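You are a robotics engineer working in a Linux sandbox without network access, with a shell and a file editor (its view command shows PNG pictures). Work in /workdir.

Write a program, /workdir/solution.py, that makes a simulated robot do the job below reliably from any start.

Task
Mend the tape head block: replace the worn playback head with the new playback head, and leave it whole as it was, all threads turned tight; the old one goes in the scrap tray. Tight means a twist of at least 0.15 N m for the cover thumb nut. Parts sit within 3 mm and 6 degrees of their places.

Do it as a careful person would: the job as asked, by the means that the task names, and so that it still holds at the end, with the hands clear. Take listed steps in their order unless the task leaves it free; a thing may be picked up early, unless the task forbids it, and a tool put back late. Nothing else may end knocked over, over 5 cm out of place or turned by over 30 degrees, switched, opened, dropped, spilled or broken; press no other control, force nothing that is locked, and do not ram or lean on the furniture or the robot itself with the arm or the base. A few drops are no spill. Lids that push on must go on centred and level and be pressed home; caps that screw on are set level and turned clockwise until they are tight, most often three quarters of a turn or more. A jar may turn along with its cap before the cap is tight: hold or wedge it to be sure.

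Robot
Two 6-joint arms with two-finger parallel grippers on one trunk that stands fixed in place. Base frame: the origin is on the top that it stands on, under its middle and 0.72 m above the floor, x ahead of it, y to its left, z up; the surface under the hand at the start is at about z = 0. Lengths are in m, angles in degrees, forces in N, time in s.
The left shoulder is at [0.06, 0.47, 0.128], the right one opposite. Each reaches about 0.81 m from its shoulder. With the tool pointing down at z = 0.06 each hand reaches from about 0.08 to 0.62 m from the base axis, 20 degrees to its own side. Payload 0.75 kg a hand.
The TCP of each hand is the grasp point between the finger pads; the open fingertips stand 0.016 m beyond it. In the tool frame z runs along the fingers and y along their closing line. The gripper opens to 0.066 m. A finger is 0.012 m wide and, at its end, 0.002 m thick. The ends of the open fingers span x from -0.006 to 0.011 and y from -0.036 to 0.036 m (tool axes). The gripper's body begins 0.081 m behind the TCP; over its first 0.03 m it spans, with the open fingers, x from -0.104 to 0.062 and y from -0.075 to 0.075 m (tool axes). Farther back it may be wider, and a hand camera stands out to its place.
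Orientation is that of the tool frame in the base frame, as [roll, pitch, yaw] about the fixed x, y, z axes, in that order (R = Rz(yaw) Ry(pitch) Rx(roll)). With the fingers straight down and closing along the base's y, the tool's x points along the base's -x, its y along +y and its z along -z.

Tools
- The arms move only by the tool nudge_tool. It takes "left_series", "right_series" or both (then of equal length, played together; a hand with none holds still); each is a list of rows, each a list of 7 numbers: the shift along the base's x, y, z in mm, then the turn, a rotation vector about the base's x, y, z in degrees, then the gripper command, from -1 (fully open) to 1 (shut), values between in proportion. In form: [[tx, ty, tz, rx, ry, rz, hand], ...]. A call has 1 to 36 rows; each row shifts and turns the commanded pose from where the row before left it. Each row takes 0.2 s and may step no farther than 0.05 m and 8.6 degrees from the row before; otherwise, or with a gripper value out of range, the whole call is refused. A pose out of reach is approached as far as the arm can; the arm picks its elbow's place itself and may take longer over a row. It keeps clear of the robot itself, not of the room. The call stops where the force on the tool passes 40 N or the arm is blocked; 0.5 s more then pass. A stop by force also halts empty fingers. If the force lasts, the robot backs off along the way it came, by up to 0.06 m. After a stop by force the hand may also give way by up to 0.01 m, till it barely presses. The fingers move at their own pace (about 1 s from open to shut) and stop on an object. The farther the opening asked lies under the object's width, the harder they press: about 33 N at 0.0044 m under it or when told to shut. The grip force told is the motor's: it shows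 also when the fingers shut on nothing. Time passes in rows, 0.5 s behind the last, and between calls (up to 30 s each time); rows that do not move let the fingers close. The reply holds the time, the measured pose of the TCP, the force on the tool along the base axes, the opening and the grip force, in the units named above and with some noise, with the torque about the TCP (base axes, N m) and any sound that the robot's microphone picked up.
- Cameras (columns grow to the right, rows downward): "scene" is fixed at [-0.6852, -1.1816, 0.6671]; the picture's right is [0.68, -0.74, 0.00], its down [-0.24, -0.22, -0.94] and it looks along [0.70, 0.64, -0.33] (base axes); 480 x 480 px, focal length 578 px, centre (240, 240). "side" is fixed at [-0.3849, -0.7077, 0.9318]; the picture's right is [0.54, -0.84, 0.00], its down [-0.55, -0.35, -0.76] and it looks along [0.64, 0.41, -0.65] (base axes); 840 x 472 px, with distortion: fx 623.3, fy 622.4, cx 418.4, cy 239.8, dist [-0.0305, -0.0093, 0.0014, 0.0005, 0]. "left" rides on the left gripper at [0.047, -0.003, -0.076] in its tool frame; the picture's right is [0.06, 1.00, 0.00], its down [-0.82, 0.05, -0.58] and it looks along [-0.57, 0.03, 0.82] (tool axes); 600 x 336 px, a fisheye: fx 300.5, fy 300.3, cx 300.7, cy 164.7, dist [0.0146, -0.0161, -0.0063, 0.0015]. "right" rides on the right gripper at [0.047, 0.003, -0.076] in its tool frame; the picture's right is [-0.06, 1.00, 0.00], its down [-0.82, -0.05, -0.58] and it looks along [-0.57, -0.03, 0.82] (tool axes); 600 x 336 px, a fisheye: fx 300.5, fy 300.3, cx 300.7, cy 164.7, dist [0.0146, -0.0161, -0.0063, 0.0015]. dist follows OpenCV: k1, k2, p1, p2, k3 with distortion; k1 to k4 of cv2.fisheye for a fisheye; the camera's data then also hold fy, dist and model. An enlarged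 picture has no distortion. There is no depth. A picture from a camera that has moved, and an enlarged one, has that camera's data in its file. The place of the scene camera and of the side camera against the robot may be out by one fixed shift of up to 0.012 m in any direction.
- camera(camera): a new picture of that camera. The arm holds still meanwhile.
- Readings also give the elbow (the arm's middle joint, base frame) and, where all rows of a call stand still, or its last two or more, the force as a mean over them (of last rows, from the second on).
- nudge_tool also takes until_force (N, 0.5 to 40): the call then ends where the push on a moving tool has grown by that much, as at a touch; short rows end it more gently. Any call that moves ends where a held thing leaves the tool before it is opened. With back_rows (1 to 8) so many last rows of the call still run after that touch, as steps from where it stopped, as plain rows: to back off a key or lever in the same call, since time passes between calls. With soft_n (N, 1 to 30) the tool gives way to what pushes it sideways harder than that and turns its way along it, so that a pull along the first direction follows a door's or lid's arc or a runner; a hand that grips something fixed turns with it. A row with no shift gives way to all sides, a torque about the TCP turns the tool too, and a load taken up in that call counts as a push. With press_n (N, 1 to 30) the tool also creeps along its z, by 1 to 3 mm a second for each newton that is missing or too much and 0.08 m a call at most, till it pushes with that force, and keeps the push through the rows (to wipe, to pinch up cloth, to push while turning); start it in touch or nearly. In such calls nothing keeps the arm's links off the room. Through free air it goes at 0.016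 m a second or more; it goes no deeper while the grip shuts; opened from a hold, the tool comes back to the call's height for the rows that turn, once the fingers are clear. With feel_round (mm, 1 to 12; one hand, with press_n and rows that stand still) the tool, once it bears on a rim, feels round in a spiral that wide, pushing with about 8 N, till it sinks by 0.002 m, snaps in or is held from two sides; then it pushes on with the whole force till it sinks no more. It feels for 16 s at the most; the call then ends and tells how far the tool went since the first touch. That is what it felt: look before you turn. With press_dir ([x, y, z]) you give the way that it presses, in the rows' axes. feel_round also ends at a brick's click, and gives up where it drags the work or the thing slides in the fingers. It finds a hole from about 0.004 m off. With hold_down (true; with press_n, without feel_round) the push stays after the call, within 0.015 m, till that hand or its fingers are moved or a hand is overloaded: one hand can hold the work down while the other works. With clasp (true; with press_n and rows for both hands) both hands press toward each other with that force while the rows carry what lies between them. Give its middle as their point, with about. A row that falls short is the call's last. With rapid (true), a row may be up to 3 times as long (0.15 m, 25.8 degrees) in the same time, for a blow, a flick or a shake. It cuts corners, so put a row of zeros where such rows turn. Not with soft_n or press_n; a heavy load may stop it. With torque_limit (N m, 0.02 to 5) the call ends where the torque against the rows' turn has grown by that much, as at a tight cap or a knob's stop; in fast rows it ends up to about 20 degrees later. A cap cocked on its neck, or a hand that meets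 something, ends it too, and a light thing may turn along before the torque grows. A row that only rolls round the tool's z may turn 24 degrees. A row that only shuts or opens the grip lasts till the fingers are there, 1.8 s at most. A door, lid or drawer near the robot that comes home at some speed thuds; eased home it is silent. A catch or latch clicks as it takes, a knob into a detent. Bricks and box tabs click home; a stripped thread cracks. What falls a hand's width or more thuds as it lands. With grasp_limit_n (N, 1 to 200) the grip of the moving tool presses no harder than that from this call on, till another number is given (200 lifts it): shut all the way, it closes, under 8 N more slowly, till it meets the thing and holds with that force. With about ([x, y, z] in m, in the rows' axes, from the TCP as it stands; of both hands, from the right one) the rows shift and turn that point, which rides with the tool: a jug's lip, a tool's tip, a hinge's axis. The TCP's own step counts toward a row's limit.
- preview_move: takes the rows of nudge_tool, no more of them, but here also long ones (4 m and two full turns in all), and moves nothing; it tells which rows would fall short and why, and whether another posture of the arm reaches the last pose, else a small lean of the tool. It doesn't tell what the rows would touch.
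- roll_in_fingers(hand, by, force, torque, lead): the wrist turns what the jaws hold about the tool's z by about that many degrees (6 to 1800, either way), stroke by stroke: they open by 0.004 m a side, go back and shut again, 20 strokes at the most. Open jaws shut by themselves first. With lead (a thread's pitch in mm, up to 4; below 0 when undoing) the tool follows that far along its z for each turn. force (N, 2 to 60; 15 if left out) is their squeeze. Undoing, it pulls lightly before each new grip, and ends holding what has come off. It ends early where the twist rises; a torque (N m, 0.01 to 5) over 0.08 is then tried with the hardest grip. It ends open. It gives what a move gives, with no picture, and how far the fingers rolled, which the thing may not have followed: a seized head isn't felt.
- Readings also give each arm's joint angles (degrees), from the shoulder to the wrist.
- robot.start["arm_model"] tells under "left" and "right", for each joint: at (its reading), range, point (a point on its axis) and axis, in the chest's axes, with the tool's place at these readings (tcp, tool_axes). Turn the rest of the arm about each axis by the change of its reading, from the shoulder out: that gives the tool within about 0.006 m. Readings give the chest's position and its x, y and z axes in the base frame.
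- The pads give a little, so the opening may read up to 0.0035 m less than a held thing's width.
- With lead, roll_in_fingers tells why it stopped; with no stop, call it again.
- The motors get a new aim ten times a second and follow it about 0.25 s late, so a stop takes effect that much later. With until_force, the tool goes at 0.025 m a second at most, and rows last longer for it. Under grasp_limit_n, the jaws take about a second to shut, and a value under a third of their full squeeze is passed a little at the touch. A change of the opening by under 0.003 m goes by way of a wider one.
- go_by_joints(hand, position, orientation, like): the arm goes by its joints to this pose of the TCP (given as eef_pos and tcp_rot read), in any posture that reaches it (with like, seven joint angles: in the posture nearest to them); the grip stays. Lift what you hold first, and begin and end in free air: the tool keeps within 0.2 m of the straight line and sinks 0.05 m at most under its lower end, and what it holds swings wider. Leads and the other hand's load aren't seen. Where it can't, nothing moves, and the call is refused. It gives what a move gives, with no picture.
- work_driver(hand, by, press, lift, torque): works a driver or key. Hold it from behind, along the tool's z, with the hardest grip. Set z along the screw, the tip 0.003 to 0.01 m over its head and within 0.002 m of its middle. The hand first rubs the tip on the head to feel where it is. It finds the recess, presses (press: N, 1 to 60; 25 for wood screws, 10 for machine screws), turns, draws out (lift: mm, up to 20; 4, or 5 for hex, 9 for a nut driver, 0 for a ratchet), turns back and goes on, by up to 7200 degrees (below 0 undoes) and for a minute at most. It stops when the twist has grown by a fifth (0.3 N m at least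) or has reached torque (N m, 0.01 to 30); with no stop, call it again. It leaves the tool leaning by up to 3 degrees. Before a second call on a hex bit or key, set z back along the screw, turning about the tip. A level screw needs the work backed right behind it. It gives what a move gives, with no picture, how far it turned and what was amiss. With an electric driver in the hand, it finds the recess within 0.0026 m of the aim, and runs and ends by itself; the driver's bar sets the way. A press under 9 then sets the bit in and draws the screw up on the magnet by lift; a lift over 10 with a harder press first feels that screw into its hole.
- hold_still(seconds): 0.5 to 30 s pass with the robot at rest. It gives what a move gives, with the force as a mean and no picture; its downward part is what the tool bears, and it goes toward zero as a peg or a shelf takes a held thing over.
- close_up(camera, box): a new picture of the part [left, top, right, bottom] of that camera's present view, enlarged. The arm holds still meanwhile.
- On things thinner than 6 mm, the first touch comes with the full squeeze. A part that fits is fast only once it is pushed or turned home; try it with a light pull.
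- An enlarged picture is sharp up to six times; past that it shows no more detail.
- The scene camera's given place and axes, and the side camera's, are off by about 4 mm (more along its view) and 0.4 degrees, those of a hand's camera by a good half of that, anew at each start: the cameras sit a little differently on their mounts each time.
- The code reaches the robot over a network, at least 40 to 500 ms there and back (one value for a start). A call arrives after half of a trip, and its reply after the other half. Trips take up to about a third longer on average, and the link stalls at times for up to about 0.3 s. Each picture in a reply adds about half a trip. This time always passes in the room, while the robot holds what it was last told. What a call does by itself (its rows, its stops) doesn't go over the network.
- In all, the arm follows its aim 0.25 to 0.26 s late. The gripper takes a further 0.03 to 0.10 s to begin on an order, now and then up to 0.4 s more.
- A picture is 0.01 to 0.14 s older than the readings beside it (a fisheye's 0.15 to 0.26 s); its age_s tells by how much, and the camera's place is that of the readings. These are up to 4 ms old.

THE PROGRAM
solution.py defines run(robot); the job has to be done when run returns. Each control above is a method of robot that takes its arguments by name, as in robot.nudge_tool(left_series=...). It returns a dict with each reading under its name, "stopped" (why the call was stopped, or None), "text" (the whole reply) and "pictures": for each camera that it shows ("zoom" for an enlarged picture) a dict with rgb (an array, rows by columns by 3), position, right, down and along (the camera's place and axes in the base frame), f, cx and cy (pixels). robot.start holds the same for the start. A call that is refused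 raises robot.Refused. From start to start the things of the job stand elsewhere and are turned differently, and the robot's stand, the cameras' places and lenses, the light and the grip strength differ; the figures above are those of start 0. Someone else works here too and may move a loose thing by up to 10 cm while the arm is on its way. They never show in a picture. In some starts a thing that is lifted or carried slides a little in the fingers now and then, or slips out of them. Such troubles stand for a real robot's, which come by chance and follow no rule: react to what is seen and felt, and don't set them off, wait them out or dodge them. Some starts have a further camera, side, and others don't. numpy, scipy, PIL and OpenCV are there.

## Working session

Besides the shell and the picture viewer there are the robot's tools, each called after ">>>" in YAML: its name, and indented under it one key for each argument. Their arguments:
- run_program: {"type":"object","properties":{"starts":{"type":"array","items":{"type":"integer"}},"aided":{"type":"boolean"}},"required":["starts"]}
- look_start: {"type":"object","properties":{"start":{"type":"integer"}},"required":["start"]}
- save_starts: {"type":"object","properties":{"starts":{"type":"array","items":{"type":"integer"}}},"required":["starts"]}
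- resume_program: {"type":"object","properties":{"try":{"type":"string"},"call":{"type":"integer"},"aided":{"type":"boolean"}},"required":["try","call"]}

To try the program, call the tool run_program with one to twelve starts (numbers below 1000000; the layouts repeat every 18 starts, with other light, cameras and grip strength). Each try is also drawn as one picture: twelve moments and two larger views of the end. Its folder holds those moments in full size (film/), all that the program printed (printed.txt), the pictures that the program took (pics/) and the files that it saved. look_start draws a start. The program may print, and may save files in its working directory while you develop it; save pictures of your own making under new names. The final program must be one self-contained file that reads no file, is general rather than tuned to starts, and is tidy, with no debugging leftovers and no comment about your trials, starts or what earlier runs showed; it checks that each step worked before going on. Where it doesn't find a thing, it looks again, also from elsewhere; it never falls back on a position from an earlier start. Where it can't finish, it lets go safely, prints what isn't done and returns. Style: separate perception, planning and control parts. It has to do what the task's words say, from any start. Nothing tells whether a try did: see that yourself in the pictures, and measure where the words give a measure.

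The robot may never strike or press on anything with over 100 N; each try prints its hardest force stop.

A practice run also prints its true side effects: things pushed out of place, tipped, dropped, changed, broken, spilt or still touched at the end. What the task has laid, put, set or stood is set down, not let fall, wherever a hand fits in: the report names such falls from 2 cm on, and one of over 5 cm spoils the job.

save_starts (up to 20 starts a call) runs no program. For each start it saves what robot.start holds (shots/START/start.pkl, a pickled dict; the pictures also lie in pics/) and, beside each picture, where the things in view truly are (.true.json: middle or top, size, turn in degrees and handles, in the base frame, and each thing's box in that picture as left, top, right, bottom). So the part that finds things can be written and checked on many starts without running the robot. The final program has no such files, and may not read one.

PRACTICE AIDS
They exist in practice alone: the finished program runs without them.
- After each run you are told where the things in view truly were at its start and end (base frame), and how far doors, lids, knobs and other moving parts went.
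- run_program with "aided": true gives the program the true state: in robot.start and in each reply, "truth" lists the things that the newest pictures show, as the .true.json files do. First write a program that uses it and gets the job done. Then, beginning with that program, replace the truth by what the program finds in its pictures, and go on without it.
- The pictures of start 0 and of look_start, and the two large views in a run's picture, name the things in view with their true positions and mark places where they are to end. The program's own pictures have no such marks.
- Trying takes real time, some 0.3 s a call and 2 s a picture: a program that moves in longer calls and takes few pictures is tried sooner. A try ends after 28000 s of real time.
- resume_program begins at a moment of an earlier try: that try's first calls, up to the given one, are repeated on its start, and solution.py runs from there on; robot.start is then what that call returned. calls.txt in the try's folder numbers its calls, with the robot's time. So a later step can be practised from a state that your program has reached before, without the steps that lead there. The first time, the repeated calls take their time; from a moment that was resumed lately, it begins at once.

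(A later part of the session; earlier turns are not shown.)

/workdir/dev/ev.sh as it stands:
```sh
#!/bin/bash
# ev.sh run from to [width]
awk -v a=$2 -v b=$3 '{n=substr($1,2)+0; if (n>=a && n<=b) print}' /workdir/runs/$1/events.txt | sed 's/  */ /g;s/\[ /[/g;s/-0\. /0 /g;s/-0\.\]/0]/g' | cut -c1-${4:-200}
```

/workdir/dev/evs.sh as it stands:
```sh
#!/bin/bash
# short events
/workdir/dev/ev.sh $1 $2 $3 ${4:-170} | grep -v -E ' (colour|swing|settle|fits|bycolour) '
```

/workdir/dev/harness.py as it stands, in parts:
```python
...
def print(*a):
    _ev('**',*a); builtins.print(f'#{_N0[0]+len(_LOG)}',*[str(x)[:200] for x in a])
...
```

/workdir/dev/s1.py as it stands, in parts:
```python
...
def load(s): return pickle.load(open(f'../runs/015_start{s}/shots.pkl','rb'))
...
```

```bash
cd /workdir; dev/ev.sh 045_start320 690 770 200 | grep -v colour | cut -c1-200 | head -60; echo; dev/evs.sh 045_start323 143 256 150 | cut -c1-150 | head -50
```

```text
#690 t1547 swing r 4 top 139 miss [1.2 -0.7 -0.4]
#691 t1547 see head block r True 0.73/453[0. 0.3 -0.3][0. 0 -0.1] [118. -161.7 -0.3] yaw-85 up1.00
#692 t1551 swing r 12 top 139 miss [0.9 -1.4 -0.6]
#693 t1551 see head block r True 0.78/324[0. 0.3 -0.1][0 0 0.1] [118.2 -161.7 -0.3] yaw-85 up1.00
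#693 t1551 seating first nut 0.70/50[-0.2 0.2 -1.5][-0.1 0. 0. ] 0.68/50[-0.3 0.1 -0.2][-0.1 -0.1 0 ] [-0.2 0. 5.9 -0.1 -0.1 0. ]
#694 t1553 swing r 4 top 149 miss [2.3 -3.1 0.1]
#695 t1553 see head block r True 0.71/295[-0.2 -0.4 0. ][-0.1 -0.1 -0.1] [118. -161.5 -0.3] yaw-85 up1.00
#698 t1557 see head block r True 0.68/275[0.1 0.1 0.3][-0.1 -0.1 0. ] [118.1 -161.5 -0.3] yaw-85 up1.00
#701 t1563 settle 3 [-0.4 -0.4 -0.3] [0.1 0.1 0.2]
#703 t1566 settle 1 [-0.1 -0.2 0 ] [0. 0 0.3]
#706 t1586 see head block r True 0.69/243[0.1 0 0.3][0 -0.1 0.1] [118.1 -161.5 -0.3] yaw-85 up1.00
#706 t1586 settle 0 [-0.4 0.2 1.3] [0.1 0.1 -0.2]
#709 t1606 see head block r True 0.68/243[0.1 0.1 0.1][-0.1 -0.1 0.1] [118.3 -161.4 -0.3] yaw-85 up1.00
#712 t1611 settle 3 [0.1 -0.1 -0.8] [0.1 0.1 0.1]
#715 t1631 see head block r True 0.67/240[0.3 -0.1 0.4][-0.1 -0.1 0.1] [118.2 -161.5 -0.3] yaw-85 up1.00
#716 t1633 settle 1 [-0.2 0.3 -1.2] [0 -0.3 0.1]
#719 t1652 see head block r True 0.11/222[0.3 0 -0.3][0 0. 0.] 0.74/201[-6.8 5.4 0.7][-0.1 0 -4.9] [123.1 -154.3 -0.3] yaw-90 up1.00
#724 t1661 settle 5 [1.1 3.9 -1.7] [-0.4 0.2 0.1]
#734 t1670 ! [] stopped in row 1 (right hand): the held thing left the tool; the commanded pose is now the measured one
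#735 t1671 ** Could not tighten the first nut yet: stopped in row 1 (right hand): the held thing left the tool; the commanded pose is now the measured one.
#738 t1677 swing r 6 top 133 miss [2.5 0.8 0.3]
#739 t1677 see head block r True 0.13/428[-0.5 0.5 0.5][0 0. 0.] 0.69/502[-11. 4.6 0 ][0. 0 -2.9] [127.7 -143.3 -0.3] yaw-93 up1.00
#740 t1683 swing r 17 top 134 miss [1.5 1.1 0.3]
#741 t1683 see head block r True 0.69/351[-0.1 0.3 -0.2][0.2 0.1 0.2] [127.7 -143.4 -0.3] yaw-93 up1.00
#741 t1683 seating first nut 0.60/51[0. -0.1 0.9][0. -0.2 0. ] 0.68/50[-0.3 -0.3 -0.7][0.1 -0.2 0 ] [-0.1 0.1 0.2 0. -0.2 0. ]
#742 t1686 swing r 9 top 143 miss [0.4 -0.3 0.2]
#743 t1686 see head block r True 0.73/299[0.2 -0.1 0.1][-0.1 0 0.1] [127.6 -143.5 -0.3] yaw-93 up1.00
#746 t1690 see head block r True 0.68/265[0 0.1 0.4][0. 0 0.1] [127.6 -143.5 -0.3] yaw-93 up1.00
#746 t1690 settle 0 [0.5 -0.1 1.5] [0. -0.1 -0.1]
#747 t1692 settle 0 [0.1 0.3 -1.2] [0 0 -0.1]
#750 t1712 see head block r True 0.09/237[-0.8 0.3 0.7][0 0. -0.1] 0.66/235[3.9 2.4 0.3][0. 0. -1.4] [129.8 -147.6 -0.3] yaw-94 up1.00
#753 t1718 settle 3 [-0.2 0 0.2] [-0.3 0.1 0.2]
#762 t1726 tighten [0, 1, 5, 6, 21, 21, 28, 2, -5] ->0.26
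#764 t1731 swing r 6 top 133 miss [-0.2 0.3 -0.7]
#765 t1731 see head block r True 0.74/398[-0.4 -0.4 -0.7][0 -0.1 -0.1] [129.6 -147. -0.3] yaw-94 up1.00
#766 t1737 swing r 17 top 133 miss [0. -0.9 0 ]
#767 t1737 see head block r True 0.64/429[0.1 -0.3 -0.4][0.1 -0.1 0. ] 0.64/429[0.1 -0.4 -0.4][0.1 -0.1 0. ] [129.5 -146.9 -0.3] yaw-94 up1.00
#767 t1737 seating first nut 0.72/51[-0.3 0 -0.5][0 -0.1 0. ] 0.70/50[-0.1 -0.4 -0.8][0.1 -0.1 0.1] [-0.2 0 -0.2 0.1 -0.1 0. ]
#767 t1737 ** The first nut is tight: 0.26 N m.
#767 t1737 STEP tighten the second nut cpu223
#767 t1737 plan second nut right final [122.8 -234.6 61.8] yaw-94 up1.00 grip z [0. 0. -1.] q [75. -13. 134. 0 59. 19.] cpu0.3
#768 t1746 swing r 33 top 144 miss [0. 0.1 0.2]
#769 t1746 see second nut r True 0.54/53[-1.2 -0.7 1.3][0 0 0.] [265.9 -512. 0. ] yaw-180 up1.00

#144 t439 ** Could not take off the second nut yet: TEST DROP second nut row 3 of 9 at [367.2 -121.2 72.5] yaw7 up1.00.
#154 t465 examine second nut [386.3 -75.3 0. ] False 0.28/52 0.26/59 0.39/41 0.41/47 0.19/50 0.29/30 0.37/49 0.21/62 0.37/35 0.37/50 0.35/37 0.22/41 0
#163 t496 see second nut r True 0.81/57[0.5 -0.2 0. ][0 0. 0.1] [377.3 -83. 16.8] yaw7 up1.00
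#163 t496 see second nut r True 0.57/36[-0.3 -0.4 -0.3][0. 0. 0.1] [377.1 -83.1 16.9] yaw7 up1.00
#163 t496 examine second nut [374.8 -83.4 16. ] True [376.9 -83.4 16. ] yaw7 up1.00 cpu3
#163 t496 pushing second nut ('right', array([34.6, 20. , 0. ])) cpu2
#165 t505 see second nut r True 0.53/49[0.7 0. -0.5][0. 0. -0.1] [377.1 -83.5 16. ] yaw7 up1.00
#175 t524 see head block r True 0.16/668[1. 0.1 -0.7][0 0 0] 0.65/638[2.6 4.8 0.5][-0.3 0 3.6] [308. 3.4 -0.2] yaw-23 up1.00
#175 t524 review head block loose
#183 t550 see second nut r True 0.54/78[-0.4 0.2 -0.6][0. -0.3 -0.1] [417.8 -82. 15.2] yaw6 up-1.00
#183 t550 see second nut r True 0.57/78[0 0.1 1.1][0.1 -0.3 0 ] [417.6 -81.8 14.9] yaw6 up-1.00
#183 t550 examine second nut [417.3 -82.7 0. ] True [417.6 -81.8 15.1] yaw6 up-1.00 cpu4
#183 t550 plan second nut right halt [270.6 -155.8 10.5] yaw-120 up0.00 grip z [0 -0.6 0.8] q [35. 30. 104. 45. 78. -138.] cpu11.0
#185 t571 see second nut r True 0.72/74[0.2 1. -2.1][-0.2 -0.1 0.1] [417.6 -81.8 15.1] yaw6 up-1.00
#188 t575 see second nut r True 0.70/91[0.1 0.6 -1.5][0 -0.1 -0.3] [417.7 -81.8 15.1] yaw6 up-1.00
#196 t589 closed second nut 0.0207 32.5
#198 t591 see held r True 0.82/86[0. 0.6 -1.6][-0.3 0.1 -0.1] [8.4 0 6. ] yaw90 up0.76
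#198 t591 plan second nut right halt [270.6 -155.8 10.5] yaw-120 up0.00 grip z [0. -0.6 0.8] q [35. 30. 104. 45. 78. -138.] cpu9.7
#201 t611 see held r True 0.67/86[0. 0.7 -1.9][0.2 0 0 ] [8.4 0 5.8] yaw90 up0.77
#205 t618 descend 0.0 -4.3,0.9,5.7 -0.1,0.5,0.9 0.4,-0.5,0.6 F [0, 7, 5]
#213 t635 see second nut r True 0.47/55[0.2 0.8 0.7][0.2 -0.4 -0.2] 0.50/55[0.5 0.8 0.7][0.2 -2.5 0.1] [272.4 -154.9 10.6] yaw-118 up-0.01
#213 t635 see second nut r True 0.47/55[-0.1 0.3 0. ][0. -0.5 0 ] 0.48/56[-0.2 0.5 0.2][0 -1.2 0 ] [272.5 -154.9 10.7] yaw-118 up-0.01
#213 t635 examine second nut [265. -151.8 0. ] True [272.5 -154.9 10.6] yaw-118 up-0.01 cpu5
#213 t635 plan second nut right final [264. -224. 0.] yaw-30 up1.00 grip z [0 -0.6 -0.8] q [53. 33. 93. -4. 94. -5.] cpu2.2
#215 t643 see second nut r True 0.68/54[0.2 -0.3 -0.2][0.3 -0.4 0 ] [272.5 -155. 10.6] yaw-118 up-0.01
#218 t647 see second nut r True 0.67/68[0. 0.3 -0.3][0.2 0 0 ] [272.5 -155.2 10.6] yaw-118 up-0.01
#222 t654 closed second nut 0.0208 32.3
#224 t656 see held r True 0.70/53[0 0.2 0.2][1. 0 0] [-2.7 0. 17.6] yaw-90 up-0.76
#224 t656 plan second nut right final [264. -224. 0.] yaw-30 up1.00 grip z [0. -0.7 -0.8] q [53. 34. 93. -4. 94. -5.] cpu2.5
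#226 t665 see held r True 0.89/53[0 -0.1 -0.1][-0.1 0. 0. ] [-2.7 0. 17.6] yaw-90 up-0.76
#231 t673 descend 0.0 4.5,-0.3,5.8 1.0,-0.0,0.9 -0.9,-0.3,0.0 -1.1,-0.3,0.0 F [-2, 1, 6, 3]
#233 t677 STEP take off the cover cpu110
#233 t677 plan cover right final [228. -224. 0.] yaw60 up1.00 grip z [0. 0. -1.] q [56. 4. 129. 0. 48. -4.] cpu0.5
#235 t681 see head block r True 0.21/333[0.3 3.1 1.3][0.2 0 0.1] 0.80/326[2. 5.3 -0.1][0.4 -0.1 3.6] [311.3 6.6 -0.2] yaw-20 up1.00
#238 t686 see head block r True 0.77/214[-0.2 0 -0.2][0.2 0 0 ] [310.9 6.3 -0.2] yaw-20 up1.00
#243 t695 closed cover 0.0155 33.4
#245 t697 see held r True 0.79/110[-0.6 0. 0. ][-0.1 0.2 0.2] [4. 0. 22.4] yaw180 up-1.00
#245 t697 plan cover right final [228. -224. 0.] yaw60 up1.00 grip z [0 0. -1.] q [56. 4. 128. 0. 48. -4.] cpu0.2
#247 t701 see held r True 0.83/111[0. 0.1 0. ][0 0 0] [3.9 0. 22.4] yaw180 up-1.00
#251 t708 descend 0.0 -0.1,0.2,12.8 -0.7,-0.1,12.8 -0.9,-0.2,12.9 F [3, 8, 4]
#253 t711 descend 5 -1.0,-0.3,12.9 -1.3,-0.3,12.9 F [7, 2]
#253 t711 ** Could not take off the cover yet: the cover met something above the table.
#254 t713 plan cover right final [228. -116. 0.] yaw150 up1.00 grip z [0 0. -1.] q [65. 18. 108. 0 55. -85.] cpu0.1
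#256 t718 ** Could not take off the cover yet: TEST DROP cover row 7 of 13 at [234.3 -150. 39.4] yaw123 up1.00.
```

```bash
cd /workdir; cat > dev/calls.py <<'EOF'
import pickle,sys,numpy as np
L=pickle.load(open(f'/workdir/runs/{sys.argv[1]}/log.pkl','rb'))
for n in range(int(sys.argv[2]),int(sys.argv[3])):
    name,k,r=L[n-1]
    if 'time' not in r: print(n,name); continue
    s='left' if 'left_series' in k or k.get('hand')=='left' else 'right'
    rows=np.array(k.get(s+'_series',[[0]*7]))
    extra=[x for x in r['text'].splitlines() if not x.startswith(('left','right','time','chest'))]
    print(n,name[:5],len(rows),rows[:,:6].sum(0).round(1).tolist(),r['time'],r[s+'_eef_pos'],r[s+'_tcp_rot'],r[s+'_finger_gap'],r[s+'_grasp_force'],r[s+'_contact_force'],r[s+'_wrist_torque'][2],r[s+'_joint angles'][-1],' '.join(extra)[:200])
EOF
python3 dev/calls.py 045_start320 703 763
```

```text
703 nudge 5 [-0.3, -0.0, -0.0, -0.0, 0.0, 0.1] 1566.3 [0.1162, -0.0754, 0.0877] [-178.0, -1.5, -81.8] 0.0299 0.1 [-0.6, 3.9, 0.9] 0.0 -14.3 
704 nudge 36 [0.0, 0.0, 0.0, 2.8, 0.2, -70.2] 1577.4 [0.1157, -0.0757, 0.0874] [-178.1, 1.2, -151.3] 0.0214 8.2 [-0.7, 1.1, -0.6] 0.03 55.2 
705 nudge 31 [0.0, 0.0, 0.0, -2.8, -0.2, 70.2] 1585.7 [0.1165, -0.076, 0.0874] [-178.0, -1.3, -82.2] 0.0302 0.1 [-0.3, 1.3, -0.2] -0.03 -13.9 
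706 close_up
707 nudge 36 [0.0, 0.0, 0.0, 2.8, 0.2, -70.2] 1597.2 [0.1156, -0.0758, 0.0869] [-178.1, 1.4, -151.4] 0.0214 9.1 [-0.8, 3.3, -0.2] 0.02 55.4 
708 nudge 31 [0.0, 0.0, 0.0, -2.8, -0.2, 70.2] 1605.8 [0.1163, -0.0765, 0.0874] [-178.0, -1.5, -81.9] 0.03 0.0 [-0.3, -0.4, -0.6] -0.02 -14.1 
709 close_up
710 nudge 5 [0.2, -0.2, -3.3, 0.1, -0.0, -0.0] 1607.9 [0.1162, -0.0797, 0.0813] [-178.1, -1.8, -81.9] 0.03 0.0 [-0.7, -2.8, -2.8] -0.03 -14.2 
711 nudge 5 [-0.4, 0.4, 0.2, 0.0, 0.0, 0.0] 1609.6 [0.1158, -0.0762, 0.0835] [-178.0, -1.5, -81.9] 0.03 0.0 [0.5, 2.1, 0.0] -0.01 -14.1 
712 nudge 5 [0.3, 0.2, 0.3, -0.0, -0.1, 0.1] 1611.3 [0.1162, -0.0755, 0.0836] [-178.0, -1.3, -81.9] 0.03 0.0 [0.4, 4.4, 0.2] -0.03 -14.1 
713 nudge 36 [0.0, 0.0, 0.0, 3.0, 0.3, -70.2] 1622.4 [0.1151, -0.0762, 0.0841] [-178.0, 1.3, -151.1] 0.0213 8.5 [-1.1, 2.7, -0.1] 0.04 55.2 
714 nudge 31 [0.0, 0.0, 0.0, -3.0, -0.3, 70.2] 1630.7 [0.1158, -0.0766, 0.0843] [-178.0, -1.5, -81.9] 0.0303 0.1 [-0.2, -0.9, -1.5] -0.01 -14.0 
715 close_up
716 nudge 5 [0.1, -0.3, -1.5, -0.0, -0.0, 0.0] 1632.8 [0.1165, -0.0759, 0.0817] [-177.9, -1.7, -81.8] 0.0303 0.0 [-0.1, 1.6, -1.3] 0.02 -14.1 
717 nudge 36 [0.0, 0.0, 0.0, 3.0, 0.3, -70.2] 1643.8 [0.1152, -0.076, 0.0816] [-177.9, 1.1, -151.2] 0.0215 8.6 [-1.4, 5.3, 0.3] 0.0 55.2 
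718 nudge 31 [0.0, 0.0, 0.0, -3.0, -0.3, 70.2] 1652.0 [0.1118, -0.0844, 0.0828] [-178.8, -3.1, -83.2] 0.0293 0.0 [-5.3, -18.9, 3.3] -0.33 -12.8 
719 close_up
720 nudge 5 [12.1, 8.1, -0.0, 0.3, 0.1, -4.9] 1654.5 [0.119, -0.0751, 0.0828] [-179.0, -2.4, -87.1] 0.0287 0.0 [-8.4, -10.7, 7.6] -0.27 -10.1 
721 nudge 5 [1.2, -0.1, -0.9, -0.1, -0.1, 0.0] 1656.2 [0.1197, -0.0744, 0.0826] [-179.0, -2.4, -87.1] 0.0287 0.2 [-8.0, -12.5, 10.7] -0.25 -10.2 
722 nudge 5 [1.2, 0.1, -0.5, 0.0, -0.1, 0.0] 1657.9 [0.1207, -0.0738, 0.0826] [-178.9, -2.3, -87.0] 0.0286 0.0 [-8.8, -14.5, 7.3] -0.27 -10.4 
723 nudge 5 [0.9, 0.2, -0.0, 0.1, -0.1, 0.1] 1659.6 [0.1221, -0.0736, 0.0827] [-178.9, -2.2, -86.9] 0.0289 0.1 [-8.8, -16.5, 2.0] -0.17 -10.7 
724 nudge 5 [-0.0, 0.3, -0.1, 0.1, -0.1, -0.0] 1661.4 [0.1323, -0.0673, 0.0801] [-177.5, -1.1, -86.7] 0.0301 0.0 [0.3, 3.9, 0.8] 0.02 -11.1 
725 nudge 1 [0.0, 0.0, 0.0, 0.1, 0.0, -3.0] 1662.3 [0.1321, -0.0678, 0.0797] [-177.5, -1.1, -89.4] 0.0301 0.1 [0.3, 5.8, 1.0] 0.05 -8.4 
726 nudge 1 [0.0, 0.0, 0.0, 0.1, 0.0, -3.0] 1663.2 [0.1319, -0.0681, 0.0794] [-177.5, -0.9, -92.6] 0.0301 0.1 [1.3, 2.2, 0.1] 0.05 -5.2 
727 nudge 1 [0.0, 0.0, 0.0, 0.1, 0.0, -3.0] 1664.1 [0.1319, -0.0681, 0.0794] [-177.4, -0.8, -95.3] 0.0301 0.2 [1.7, 2.4, 0.1] 0.0 -2.5 
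728 nudge 1 [0.0, 0.0, 0.0, 0.0, 0.0, 0.0] 1665.2 [0.135, -0.0685, 0.0798] [-177.1, -0.8, -95.6] 0.0165 33.1 [3.2, 4.4, -1.0] -0.02 -2.3 
729 nudge 1 [0.0, 0.0, 0.0, 0.2, 0.0, -5.0] 1666.1 [0.1341, -0.0687, 0.0797] [-177.0, -0.6, -100.5] 0.016 32.7 [1.3, -1.3, 0.3] 0.01 2.7 
730 nudge 1 [0.0, 0.0, 0.0, 0.2, 0.0, -5.0] 1667.0 [0.133, -0.0684, 0.0797] [-177.1, -0.4, -105.4] 0.0159 33.4 [2.0, 3.3, 0.5] 0.02 7.6 
731 nudge 1 [0.0, 0.0, 0.0, 0.2, 0.0, -5.0] 1667.9 [0.1326, -0.068, 0.0796] [-177.1, -0.1, -110.1] 0.0156 33.0 [1.8, 2.0, 0.1] 0.05 12.5 
732 nudge 1 [0.0, 0.0, 0.0, 0.2, 0.0, -5.0] 1668.8 [0.1315, -0.0678, 0.0796] [-177.1, 0.2, -115.0] 0.0156 33.1 [-0.6, 4.0, 1.2] 0.1 17.5 
733 nudge 1 [0.0, 0.0, 0.0, 0.2, 0.0, -5.0] 1669.7 [0.1282, -0.0713, 0.079] [-177.1, -0.6, -120.1] 0.0031 3.3 [-2.8, -12.2, 5.9] -0.04 22.6 
734 nudge 1 [0.0, 0.0, 0.0, 0.2, 0.0, -5.0] 1670.5 [0.1281, -0.0717, 0.0789] [-177.1, -0.7, -120.7] 0.0 24.5 [-0.5, -1.2, 3.2] -0.05 23.2 stopped in row 1 (right hand): the held thing left the tool; the commanded pose is now the measured one
735 go_by 1 [0, 0, 0, 0, 0, 0] 1671.4 [0.1286, -0.0718, 0.0794] [-176.9, -0.6, -120.5] 0.0 25.0 [-1.5, -5.7, -1.6] 0.0 23.1 
736 nudge 1 [0.0, 0.0, 0.0, 0.0, 0.0, 0.0] 1672.5 [0.1287, -0.0713, 0.0795] [-176.9, -0.5, -120.5] 0.0063 0.2 [-0.4, -2.1, -0.5] -0.02 23.1 
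737 nudge 7 [0.7, 0.1, 35.9, 0.1, -0.4, -0.1] 1674.7 [0.1305, -0.0683, 0.1168] [-176.6, -0.1, -120.5] 0.0063 0.0 [0.2, 1.3, 0.1] 0.01 23.0 
738 nudge 8 [1.4, 0.8, 16.7, -4.1, 7.9, -36.5] 1677.1 [0.1336, -0.0677, 0.1317] [-178.2, -8.3, -157.4] 0.0661 0.0 [0.0, 4.9, 1.0] 0.06 53.0 
739 close_up
740 nudge 19 [27.1, -10.3, -9.4, 37.1, -4.0, 116.7] 1682.6 [0.1597, -0.0776, 0.1227] [-179.0, 17.4, -36.3] 0.0661 0.0 [0.4, 1.9, 0.4] 0.01 -82.9 
741 close_up
742 nudge 11 [-21.2, 20.9, 20.6, -18.4, -10.8, -62.6] 1686.3 [0.1383, -0.0575, 0.1422] [-177.3, -1.1, -99.8] 0.0661 0.1 [-1.3, -1.9, -1.8] 0.02 0.8 
743 close_up
744 nudge 1 [0.0, 0.0, 0.0, 0.0, 0.0, 0.0] 1688.0 [0.1384, -0.0568, 0.1422] [-177.3, -0.8, -99.8] 0.0298 0.1 [0.7, 4.9, 1.4] 0.04 0.8 
745 nudge 6 [-0.3, 0.7, -38.3, -0.0, 0.1, 0.4] 1689.9 [0.1374, -0.057, 0.1034] [-177.5, -1.1, -99.7] 0.0298 0.0 [-0.5, -1.1, -1.8] 0.0 1.0 
746 close_up
747 nudge 6 [-0.1, 0.4, -22.1, -0.0, 0.1, 0.2] 1692.3 [0.1375, -0.0575, 0.0807] [-177.5, -1.0, -99.6] 0.0298 0.1 [-0.1, -0.2, -1.5] 0.04 1.1 
748 nudge 36 [0.0, 0.0, 0.0, 3.1, 0.2, -70.2] 1703.3 [0.1439, -0.0608, 0.0811] [-177.4, 2.5, -168.6] 0.0213 9.1 [4.1, -5.0, 0.0] 0.15 69.8 
749 nudge 31 [0.0, 0.0, 0.0, -3.1, -0.2, 70.2] 1711.8 [0.138, -0.0584, 0.0819] [-177.4, -1.1, -99.6] 0.0303 0.0 [-0.2, 0.4, -0.4] -0.04 1.0 
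750 close_up
751 nudge 5 [4.5, -4.2, -0.0, 0.2, 0.1, -1.4] 1714.3 [0.1424, -0.061, 0.0804] [-177.5, -0.8, -100.7] 0.0303 0.2 [0.2, -0.1, -1.2] 0.03 1.4 
752 nudge 5 [-0.4, -0.5, 0.1, 0.0, 0.1, 0.0] 1716.0 [0.141, -0.0626, 0.0817] [-177.9, -0.8, -100.7] 0.0303 0.1 [-1.2, 1.0, -1.1] -0.01 1.3 
753 nudge 5 [0.1, 0.1, -0.0, 0.1, -0.2, -0.0] 1717.7 [0.1414, -0.0622, 0.082] [-177.3, -0.7, -100.7] 0.0303 0.1 [0.4, 1.2, -0.3] 0.01 1.8 
754 nudge 1 [0.0, 0.0, 0.0, 0.1, 0.0, -3.0] 1718.6 [0.1414, -0.0621, 0.0821] [-177.3, -0.5, -103.5] 0.0303 0.1 [-0.7, -0.8, -0.9] 0.0 4.6 
755 nudge 1 [0.0, 0.0, 0.0, 0.1, 0.0, -3.0] 1719.5 [0.1416, -0.0619, 0.0821] [-177.3, -0.4, -106.4] 0.0303 0.0 [0.4, 2.5, -0.1] 0.0 7.4 
756 nudge 1 [0.0, 0.0, 0.0, 0.1, 0.0, -3.0] 1720.5 [0.1416, -0.0617, 0.0821] [-177.3, -0.1, -109.5] 0.0303 0.1 [1.2, 3.2, -0.5] 0.05 10.6 
757 nudge 1 [0.0, 0.0, 0.0, 0.0, 0.0, 0.0] 1721.6 [0.1412, -0.0617, 0.0821] [-177.5, -0.2, -109.7] 0.021 33.0 [-1.4, -1.3, -0.4] 0.07 10.6 
758 nudge 1 [0.0, 0.0, 0.0, 0.2, 0.0, -5.0] 1722.5 [0.1413, -0.0615, 0.082] [-177.5, 0.0, -113.7] 0.0208 33.4 [0.7, 4.2, 1.4] 0.2 14.6 
759 nudge 1 [0.0, 0.0, 0.0, 0.2, 0.0, -5.0] 1723.4 [0.1412, -0.0613, 0.082] [-177.5, 0.3, -118.6] 0.0207 33.3 [-0.1, 4.8, 1.2] 0.21 19.5 
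760 nudge 1 [0.0, 0.0, 0.0, 0.2, 0.0, -5.0] 1724.3 [0.1411, -0.0615, 0.082] [-177.6, 0.5, -123.1] 0.0206 33.3 [0.6, 3.9, 2.4] 0.28 24.0 
761 nudge 1 [0.0, 0.0, 0.0, 0.0, 0.0, 0.0] 1725.4 [0.141, -0.0622, 0.0823] [-177.4, 0.4, -124.7] 0.0308 0.0 [0.5, 2.6, 0.2] 0.01 25.6 
762 nudge 2 [0.0, 0.0, 0.0, -1.1, -0.2, 24.0] 1726.5 [0.1412, -0.0618, 0.0823] [-177.5, -0.5, -101.3] 0.0308 0.1 [0.5, 3.9, 1.4] -0.05 2.2 
```

```bash
cd /workdir; python3 - <<'EOF'
import pickle,glob,numpy as np
D=[];G=[]
for run in sorted(glob.glob('runs/04[1235]_*')):
    L=pickle.load(open(run+'/log.pkl','rb')); prev=None; hist=[]
    for n,(name,k,r) in enumerate(L,1):
        if 'time' not in r: continue
        hist.append(r)
        if name=='nudge_tool':
            s='left' if 'left_series' in k else 'right'
            if len(k[s+'_series'])==31 and 'grasp_limit_n' in k:
                d=np.linalg.norm(np.subtract(r[s+'_eef_pos'],hist[-3][s+'_eef_pos']))*1000
                D.append((round(d,1),run[-12:],n,k['grasp_limit_n']))
            if len(k[s+'_series'])==1 and k.get('grasp_limit_n')==200: G.append((r[s+'_finger_gap'],run[-12:],n))
D.sort(); print(len(D),np.percentile([d[0] for d in D],[50,90,99])); print(D[-12:]); G.sort(); print(len(G),G[:4],G[-4:])
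EOF
```

```text
833 [1.3   2.2   4.704]
[(np.float64(3.8), '045_start317', 74, 200), (np.float64(4.1), '042_start297', 118, 200), (np.float64(4.5), '045_start315', 120, 200), (np.float64(4.8), '042_start297', 476, 10), (np.float64(4.8), '045_start315', 116, 200), (np.float64(4.9), '042_start297', 132, 200), (np.float64(5.9), '042_start297', 124, 200), (np.float64(7.2), '045_start315', 561, 10), (np.float64(7.4), '045_start315', 545, 10), (np.float64(9.7), '045_start315', 541, 10), (np.float64(9.8), '045_start320', 718, 10), (np.float64(10.8), '045_start315', 553, 10)]
89 [(0.0165, '045_start320', 728), (0.0201, '043_start307', 452), (0.0201, '043_start310', 463), (0.0202, '041_start273', 575)] [(0.0209, '045_start315', 483), (0.021, '045_start318', 626), (0.021, '045_start320', 757), (0.0211, '041_start272', 581)]
```

```bash
cd /workdir; python3 dev/calls.py 045_start315 534 575 | cut -c1-170; dev/ev.sh 045_start315 530 580 200 | grep -v "colour\|swing" | cut -c1-160
```

```text
534 close_up
535 nudge 1 [0.0, 0.0, 0.0, 0.0, 0.0, 0.0] 1320.0 [0.394, 0.0202, 0.1541] [-178.0, 0.8, 171.1] 0.0294 0.0 [3.5, -4.3, 2.4] 0.03 44.3 
536 nudge 6 [0.7, -0.8, -37.9, -0.0, 0.0, 0.2] 1322.1 [0.3932, 0.021, 0.1088] [-178.4, 0.4, 171.3] 0.0294 0.2 [5.7, -8.5, 2.4] 0.03 44.4 
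537 close_up
538 nudge 6 [0.2, -0.5, -21.7, -0.0, -0.0, 0.2] 1324.9 [0.394, 0.02, 0.0896] [-178.2, 0.6, 171.4] 0.0294 0.1 [-1.0, 0.9, -0.7] 0.02 44.4 
539 nudge 5 [-0.0, -0.0, -0.1, 0.0, -0.1, -0.0] 1326.8 [0.3938, 0.0209, 0.0879] [-178.5, 0.5, 171.3] 0.0294 0.0 [3.4, -4.5, -0.3] -0.02 44.4 
540 nudge 36 [0.0, 0.0, 0.0, 1.8, -4.0, -70.1] 1337.5 [0.3933, 0.0202, 0.092] [179.7, 2.1, 102.1] 0.0214 7.9 [6.2, -7.3, 7.9] 0.03 -24.7 
541 nudge 31 [0.0, 0.0, 0.0, -1.8, 4.0, 70.1] 1345.7 [0.3936, 0.0208, 0.0976] [-177.9, 1.1, 171.4] 0.0302 0.1 [-8.8, 10.7, -2.5] -0.01 44.4 
542 close_up
543 nudge 5 [-0.2, -0.1, -1.1, -0.4, -0.0, 0.1] 1348.3 [0.3925, 0.0222, 0.0867] [-178.3, 0.5, 171.5] 0.0302 0.0 [-3.3, 6.0, -3.5] -0.04 44.5 
544 nudge 36 [0.0, 0.0, 0.0, 1.9, -4.5, -70.1] 1359.0 [0.3931, 0.0214, 0.0905] [-180.0, 2.3, 102.2] 0.0211 10.1 [-0.7, 2.0, 0.0] 0.01 -24.8 
545 nudge 31 [0.0, 0.0, 0.0, -1.9, 4.5, 70.1] 1367.1 [0.3924, 0.0199, 0.0937] [-177.6, 1.1, 171.2] 0.0304 0.1 [3.7, -3.6, 2.7] -0.02 44.3 
546 close_up
547 nudge 5 [0.1, -0.0, -1.3, -0.2, 0.1, -0.1] 1369.7 [0.3933, 0.0212, 0.0807] [-178.3, 0.1, 171.5] 0.0304 0.1 [-0.2, -1.8, -2.0] 0.04 44.3 
548 nudge 5 [-0.1, 0.5, 0.4, -0.0, -0.1, 0.1] 1371.6 [0.3935, 0.0212, 0.0818] [-178.2, 0.5, 171.5] 0.0304 0.1 [4.6, -7.0, 0.9] -0.01 44.3 
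549 nudge 5 [-0.2, -0.0, 0.8, 0.0, -0.1, 0.0] 1373.5 [0.3938, 0.0213, 0.0901] [-177.7, 1.0, 171.5] 0.0304 0.0 [-7.1, 9.4, -1.6] -0.01 44.3 
550 nudge 5 [0.1, -0.3, -0.1, -0.0, 0.1, -0.0] 1375.4 [0.3923, 0.0224, 0.0824] [-178.2, 0.3, 171.5] 0.0304 0.0 [-3.6, 6.2, -2.6] 0.05 44.3 
551 nudge 5 [0.1, 0.1, 1.0, -0.1, -0.2, -0.0] 1377.2 [0.393, 0.0223, 0.0845] [-178.0, 0.7, 171.5] 0.0304 0.1 [-3.5, 5.8, -2.4] -0.03 44.3 
552 nudge 36 [0.0, 0.0, 0.0, 2.0, -4.9, -70.1] 1387.9 [0.3932, 0.0212, 0.0885] [179.9, 2.3, 102.2] 0.0213 10.1 [4.0, -6.0, 1.4] 0.04 -24.8 
553 nudge 31 [0.0, 0.0, 0.0, -2.0, 4.9, 70.1] 1396.2 [0.3923, 0.0202, 0.0951] [-177.3, 1.0, 171.4] 0.0301 0.0 [-4.2, 4.5, -0.5] -0.02 44.4 
554 close_up
555 nudge 5 [-0.2, -0.7, -1.4, 0.1, -0.0, -0.1] 1398.8 [0.3925, 0.0211, 0.0833] [-178.2, 0.4, 171.4] 0.0301 0.1 [0.2, -2.4, -1.1] 0.04 44.4 
556 nudge 5 [0.2, 0.4, 0.3, -0.2, 0.1, 0.1] 1400.6 [0.3936, 0.0218, 0.0834] [-177.9, 0.5, 171.6] 0.0301 0.1 [-3.2, 4.2, -3.5] 0.01 44.4 
557 nudge 5 [-0.1, -0.1, 0.7, -0.0, -0.1, -0.0] 1402.5 [0.3922, 0.0211, 0.082] [-178.1, 0.7, 171.5] 0.0301 0.1 [6.1, -8.6, 1.6] -0.01 44.6 
558 nudge 5 [0.2, 0.1, 0.2, -0.1, 0.0, 0.0] 1404.4 [0.3945, 0.0219, 0.0845] [-177.9, 0.9, 171.5] 0.0301 0.1 [4.7, -5.7, 1.9] 0.01 44.4 
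559 nudge 5 [-0.2, -0.2, -0.3, 0.1, 0.2, -0.1] 1406.3 [0.393, 0.0219, 0.0889] [-177.9, 0.5, 171.5] 0.0301 0.1 [-3.6, 6.6, -2.1] 0.0 44.4 
560 nudge 36 [0.0, 0.0, 0.0, 1.9, -5.1, -70.1] 1417.5 [0.3935, 0.0196, 0.093] [179.8, 3.0, 101.7] 0.0209 8.5 [2.9, -4.3, 2.8] 0.0 -25.3 
561 nudge 31 [0.0, 0.0, 0.0, -1.9, 5.1, 70.1] 1427.0 [0.3935, 0.0197, 0.0957] [-177.0, 1.4, 171.4] 0.03 0.1 [2.8, -3.5, 2.8] -0.06 44.3 
562 close_up
563 nudge 5 [0.4, -0.6, -0.9, -0.1, -0.3, -0.1] 1429.7 [0.3934, 0.0198, 0.0879] [-177.5, 0.9, 171.3] 0.03 0.1 [-5.6, 7.4, -2.2] -0.02 44.3 
564 nudge 5 [0.1, 0.3, -0.3, 0.1, -0.1, 0.1] 1431.5 [0.3938, 0.0202, 0.086] [-177.7, 1.0, 171.7] 0.03 0.1 [-5.5, 6.4, -1.8] 0.01 44.6 
565 nudge 5 [0.1, 0.1, -0.2, -0.0, 0.2, -0.1] 1433.5 [0.3935, 0.0219, 0.084] [-177.8, 0.6, 171.6] 0.03 0.3 [0.9, -1.0, -0.9] 0.04 44.4 
566 nudge 1 [0.0, 0.0, 0.0, 0.1, -0.2, -3.0] 1434.5 [0.3938, 0.0215, 0.085] [-177.8, 0.8, 168.8] 0.03 0.0 [-5.3, 5.7, -3.1] -0.03 41.6 
567 nudge 1 [0.0, 0.0, 0.0, 0.1, -0.2, -3.0] 1435.6 [0.3941, 0.021, 0.0852] [-177.7, 1.1, 166.0] 0.03 0.0 [1.9, -3.4, 0.5] 0.02 38.8 
568 nudge 1 [0.0, 0.0, 0.0, 0.1, -0.2, -3.0] 1436.6 [0.3935, 0.0208, 0.0825] [-177.7, 1.1, 162.9] 0.03 0.0 [6.6, -8.0, 1.3] 0.02 35.7 
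569 nudge 1 [0.0, 0.0, 0.0, 0.0, 0.0, 0.0] 1437.9 [0.394, 0.0216, 0.0822] [-177.9, 1.1, 162.7] 0.0208 32.8 [2.5, -3.3, 0.2] 0.04 35.4 
570 nudge 1 [0.0, 0.0, 0.0, 0.1, -0.4, -5.0] 1439.0 [0.394, 0.0216, 0.0822] [-177.9, 1.2, 158.2] 0.0208 32.9 [-3.7, 5.3, -1.9] 0.14 30.9 
571 nudge 1 [0.0, 0.0, 0.0, 0.1, -0.4, -5.0] 1440.1 [0.394, 0.0214, 0.0822] [-178.0, 1.4, 153.6] 0.0208 33.1 [4.2, -5.4, 1.1] 0.21 26.3 
572 nudge 1 [0.0, 0.0, 0.0, 0.1, -0.4, -5.0] 1441.1 [0.3939, 0.0214, 0.0822] [-178.1, 1.5, 148.9] 0.0208 33.3 [-4.2, 3.8, -2.4] 0.27 21.6 
573 nudge 1 [0.0, 0.0, 0.0, 0.0, 0.0, 0.0] 1442.4 [0.3939, 0.0214, 0.0823] [-178.2, 1.6, 147.8] 0.0296 0.0 [3.8, -6.4, 0.4] 0.02 20.6 
574 nudge 2 [0.0, 0.0, 0.0, -0.7, 1.8, 23.9] 1443.7 [0.3933, 0.0218, 0.0846] [-177.9, 0.6, 171.2] 0.0296 0.1 [-2.6, 3.4, -1.9] 0.02 44.0 
#530 t1310 see head block l True 0.69/467[0.1 0.1 0.6][0. 0 0] [318.7 -18.1 0.1] yaw32 up1.00
#532 t1315 see head block l True 0.70/360[0.1 0. 0.1][0. 0 -0.1] [318.8 -18.2 0.1] yaw32 up1.00
#532 t1315 seating second nut 0.67/52[-0.1 -0.2 -0.4][0.3 -0.5 0 ] 0.69/51[0.2 0.1 0.1][0.1 0.2 0. ] [0.1 0.1 6.2 0.3 -0.2 0. ]
#534 t1318 see head block l True 0.70/319[-0.1 0.1 0.2][0 0 0.] [318.7 -18.2 0.1] yaw32 up1.00
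#537 t1322 see head block l True 0.70/267[-0.3 -0.1 0.7][-0.1 0. 0.1] [318.4 -18.3 0.1] yaw32 up1.00
#537 t1322 settle 0 [0.4 0.6 -0.8] [0.2 -0.1 0 ]
#539 t1327 settle 1 [1. 0.7 -1.7] [0.3 0 -0.1]
#542 t1346 see head block l True 0.72/256[0.1 0.3 -0.2][0 0. 0.] [318.4 -18. 0.1] yaw32 up1.00
#543 t1348 settle 1 [-0.4 -0.1 -1.3] [0.4 -0.1 0. ]
#546 t1367 see head block l True 0.71/250[-0.1 0 -0.2][0 0.1 0. ] [318.3 -17.9 0.1] yaw32 up1.00
#551 t1377 settle 5 [0.2 -0.2 -1.9] [0.1 0.1 0 ]
#554 t1396 see head block l True 0.72/252[-0.3 0. 0. ][0 0. 0] [318.1 -18. 0.1] yaw32 up1.00
#559 t1406 settle 5 [0.4 0. 4.1] [0 -0.1 0. ]
#562 t1427 see head block l True 0.72/256[0.3 0 0. ][0 0.1 0 ] [318.4 -17.9 0.1] yaw32 up1.00
#565 t1434 settle 3 [0.6 0.1 0.5] [-0.1 0. 0.1]
#574 t1444 tighten [-3, 2, 2, 4, 14, 22, 27, 2, 2] ->0.27
#577 t1449 see head block l True 0.67/430[0.2 -0.4 -0.1][0.1 0 -0.2] [318.5 -17.9 0.1] yaw32 up1.00
#579 t1453 see head block l True 0.69/465[0.4 0.6 0. ][0.1 0. -0.1] [318.5 -17.7 0.1] yaw32 up1.00
#579 t1453 seating second nut 0.66/50[0.3 -0.7 -0.8][0.2 0.1 0 ] 0.63/50[-0.2 -0.3 -0.6][0.1 -0.2 0 ] [0.1 -0.1 -0.1 0.2 0 0 ]
#579 t1453 ** The second nut is tight: 0.27 N m.
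#579 t1453 ** The head block is mended.
#579 t1453 STEP free the hands cpu130
#579 t1453 STEP clear the hands cpu130
```

```bash
cd /workdir && grep -n "def strokes" -A32 dev/new/11_arm.py && grep -n "def _check" -A22 dev/new/11_arm.py
```

```text
211:    def strokes(self, turn, count, squeeze):
212-        """Turns what lies between the fingers by strokes of the last joint, coming back open each time."""
213-        rolls = np.linspace(0, turn, int(abs(turn) / 23.5) + 2)
214-        commands = list(self.chain.inverse(self.aim) + np.outer(rolls, np.eye(6)[5]))
215-        openings = ([0.0] * len(rolls) + [self.opening] * len(rolls)) * count + [self.opening] * 3
216-        commands = (commands + commands[::-1]) * count + commands[:1] * 3
217-        self.goal = self.pose
218-        self._check(self.send(commands, openings, grasp_limit_n=squeeze), 0.012)
148:    def _check(self, reason, tolerance):
149-        distance, angle = apart(self.pose, self.goal)
150-        if reason not in (None, self.OUT_OF_REACH) or distance > tolerance or angle > 8:
151-            raise Trouble(reason or f'the {self.side} arm fell short by {distance:.3f} m and {angle:.0f} degrees')
152-
153-    def _edge(self, pose, tip, scale, push=0.0):
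154-        """One small step of a tip on the tool, in which the wrist makes up for what the big joints would miss.
155-
156-        Gives the joint angles aimed at, the way that each joint was driven, and the reason if it was cut short.
157-        """
158-        angles = self.angles
159-        miss = untwist(inv(self.pose @ tip) @ pose @ tip) / scale
160-        slopes = np.radians(adjoint(inv(tip)) @ self.chain.jacobian(angles)) / scale[:, None]
161-        active = np.ones(6, bool)
162-        for joints in (slice(0, 3), slice(0, 6), slice(0, 0)):
163-            step = np.linalg.lstsq(slopes * active, miss, rcond=None)[0]
164-            active[joints] &= np.abs(step[joints]) > self.SMALLEST_STEP[joints]
165-        way, goal = np.sign(step) * active, angles + step
166-        driven = self.command_for(goal, way) + np.degrees(push * self.limb.levers(angles) / self.STIFFNESS)
167-        return goal, way, self.send([driven] * 3 + [self.command_for(goal)] * 2)
168-
169-    def settle(self, pose, across, along, tip=FINGERTIPS, tries=8):
170-        """Edges the joints on till the tool rests at a pose, learning how far each of them trails its command."""
```

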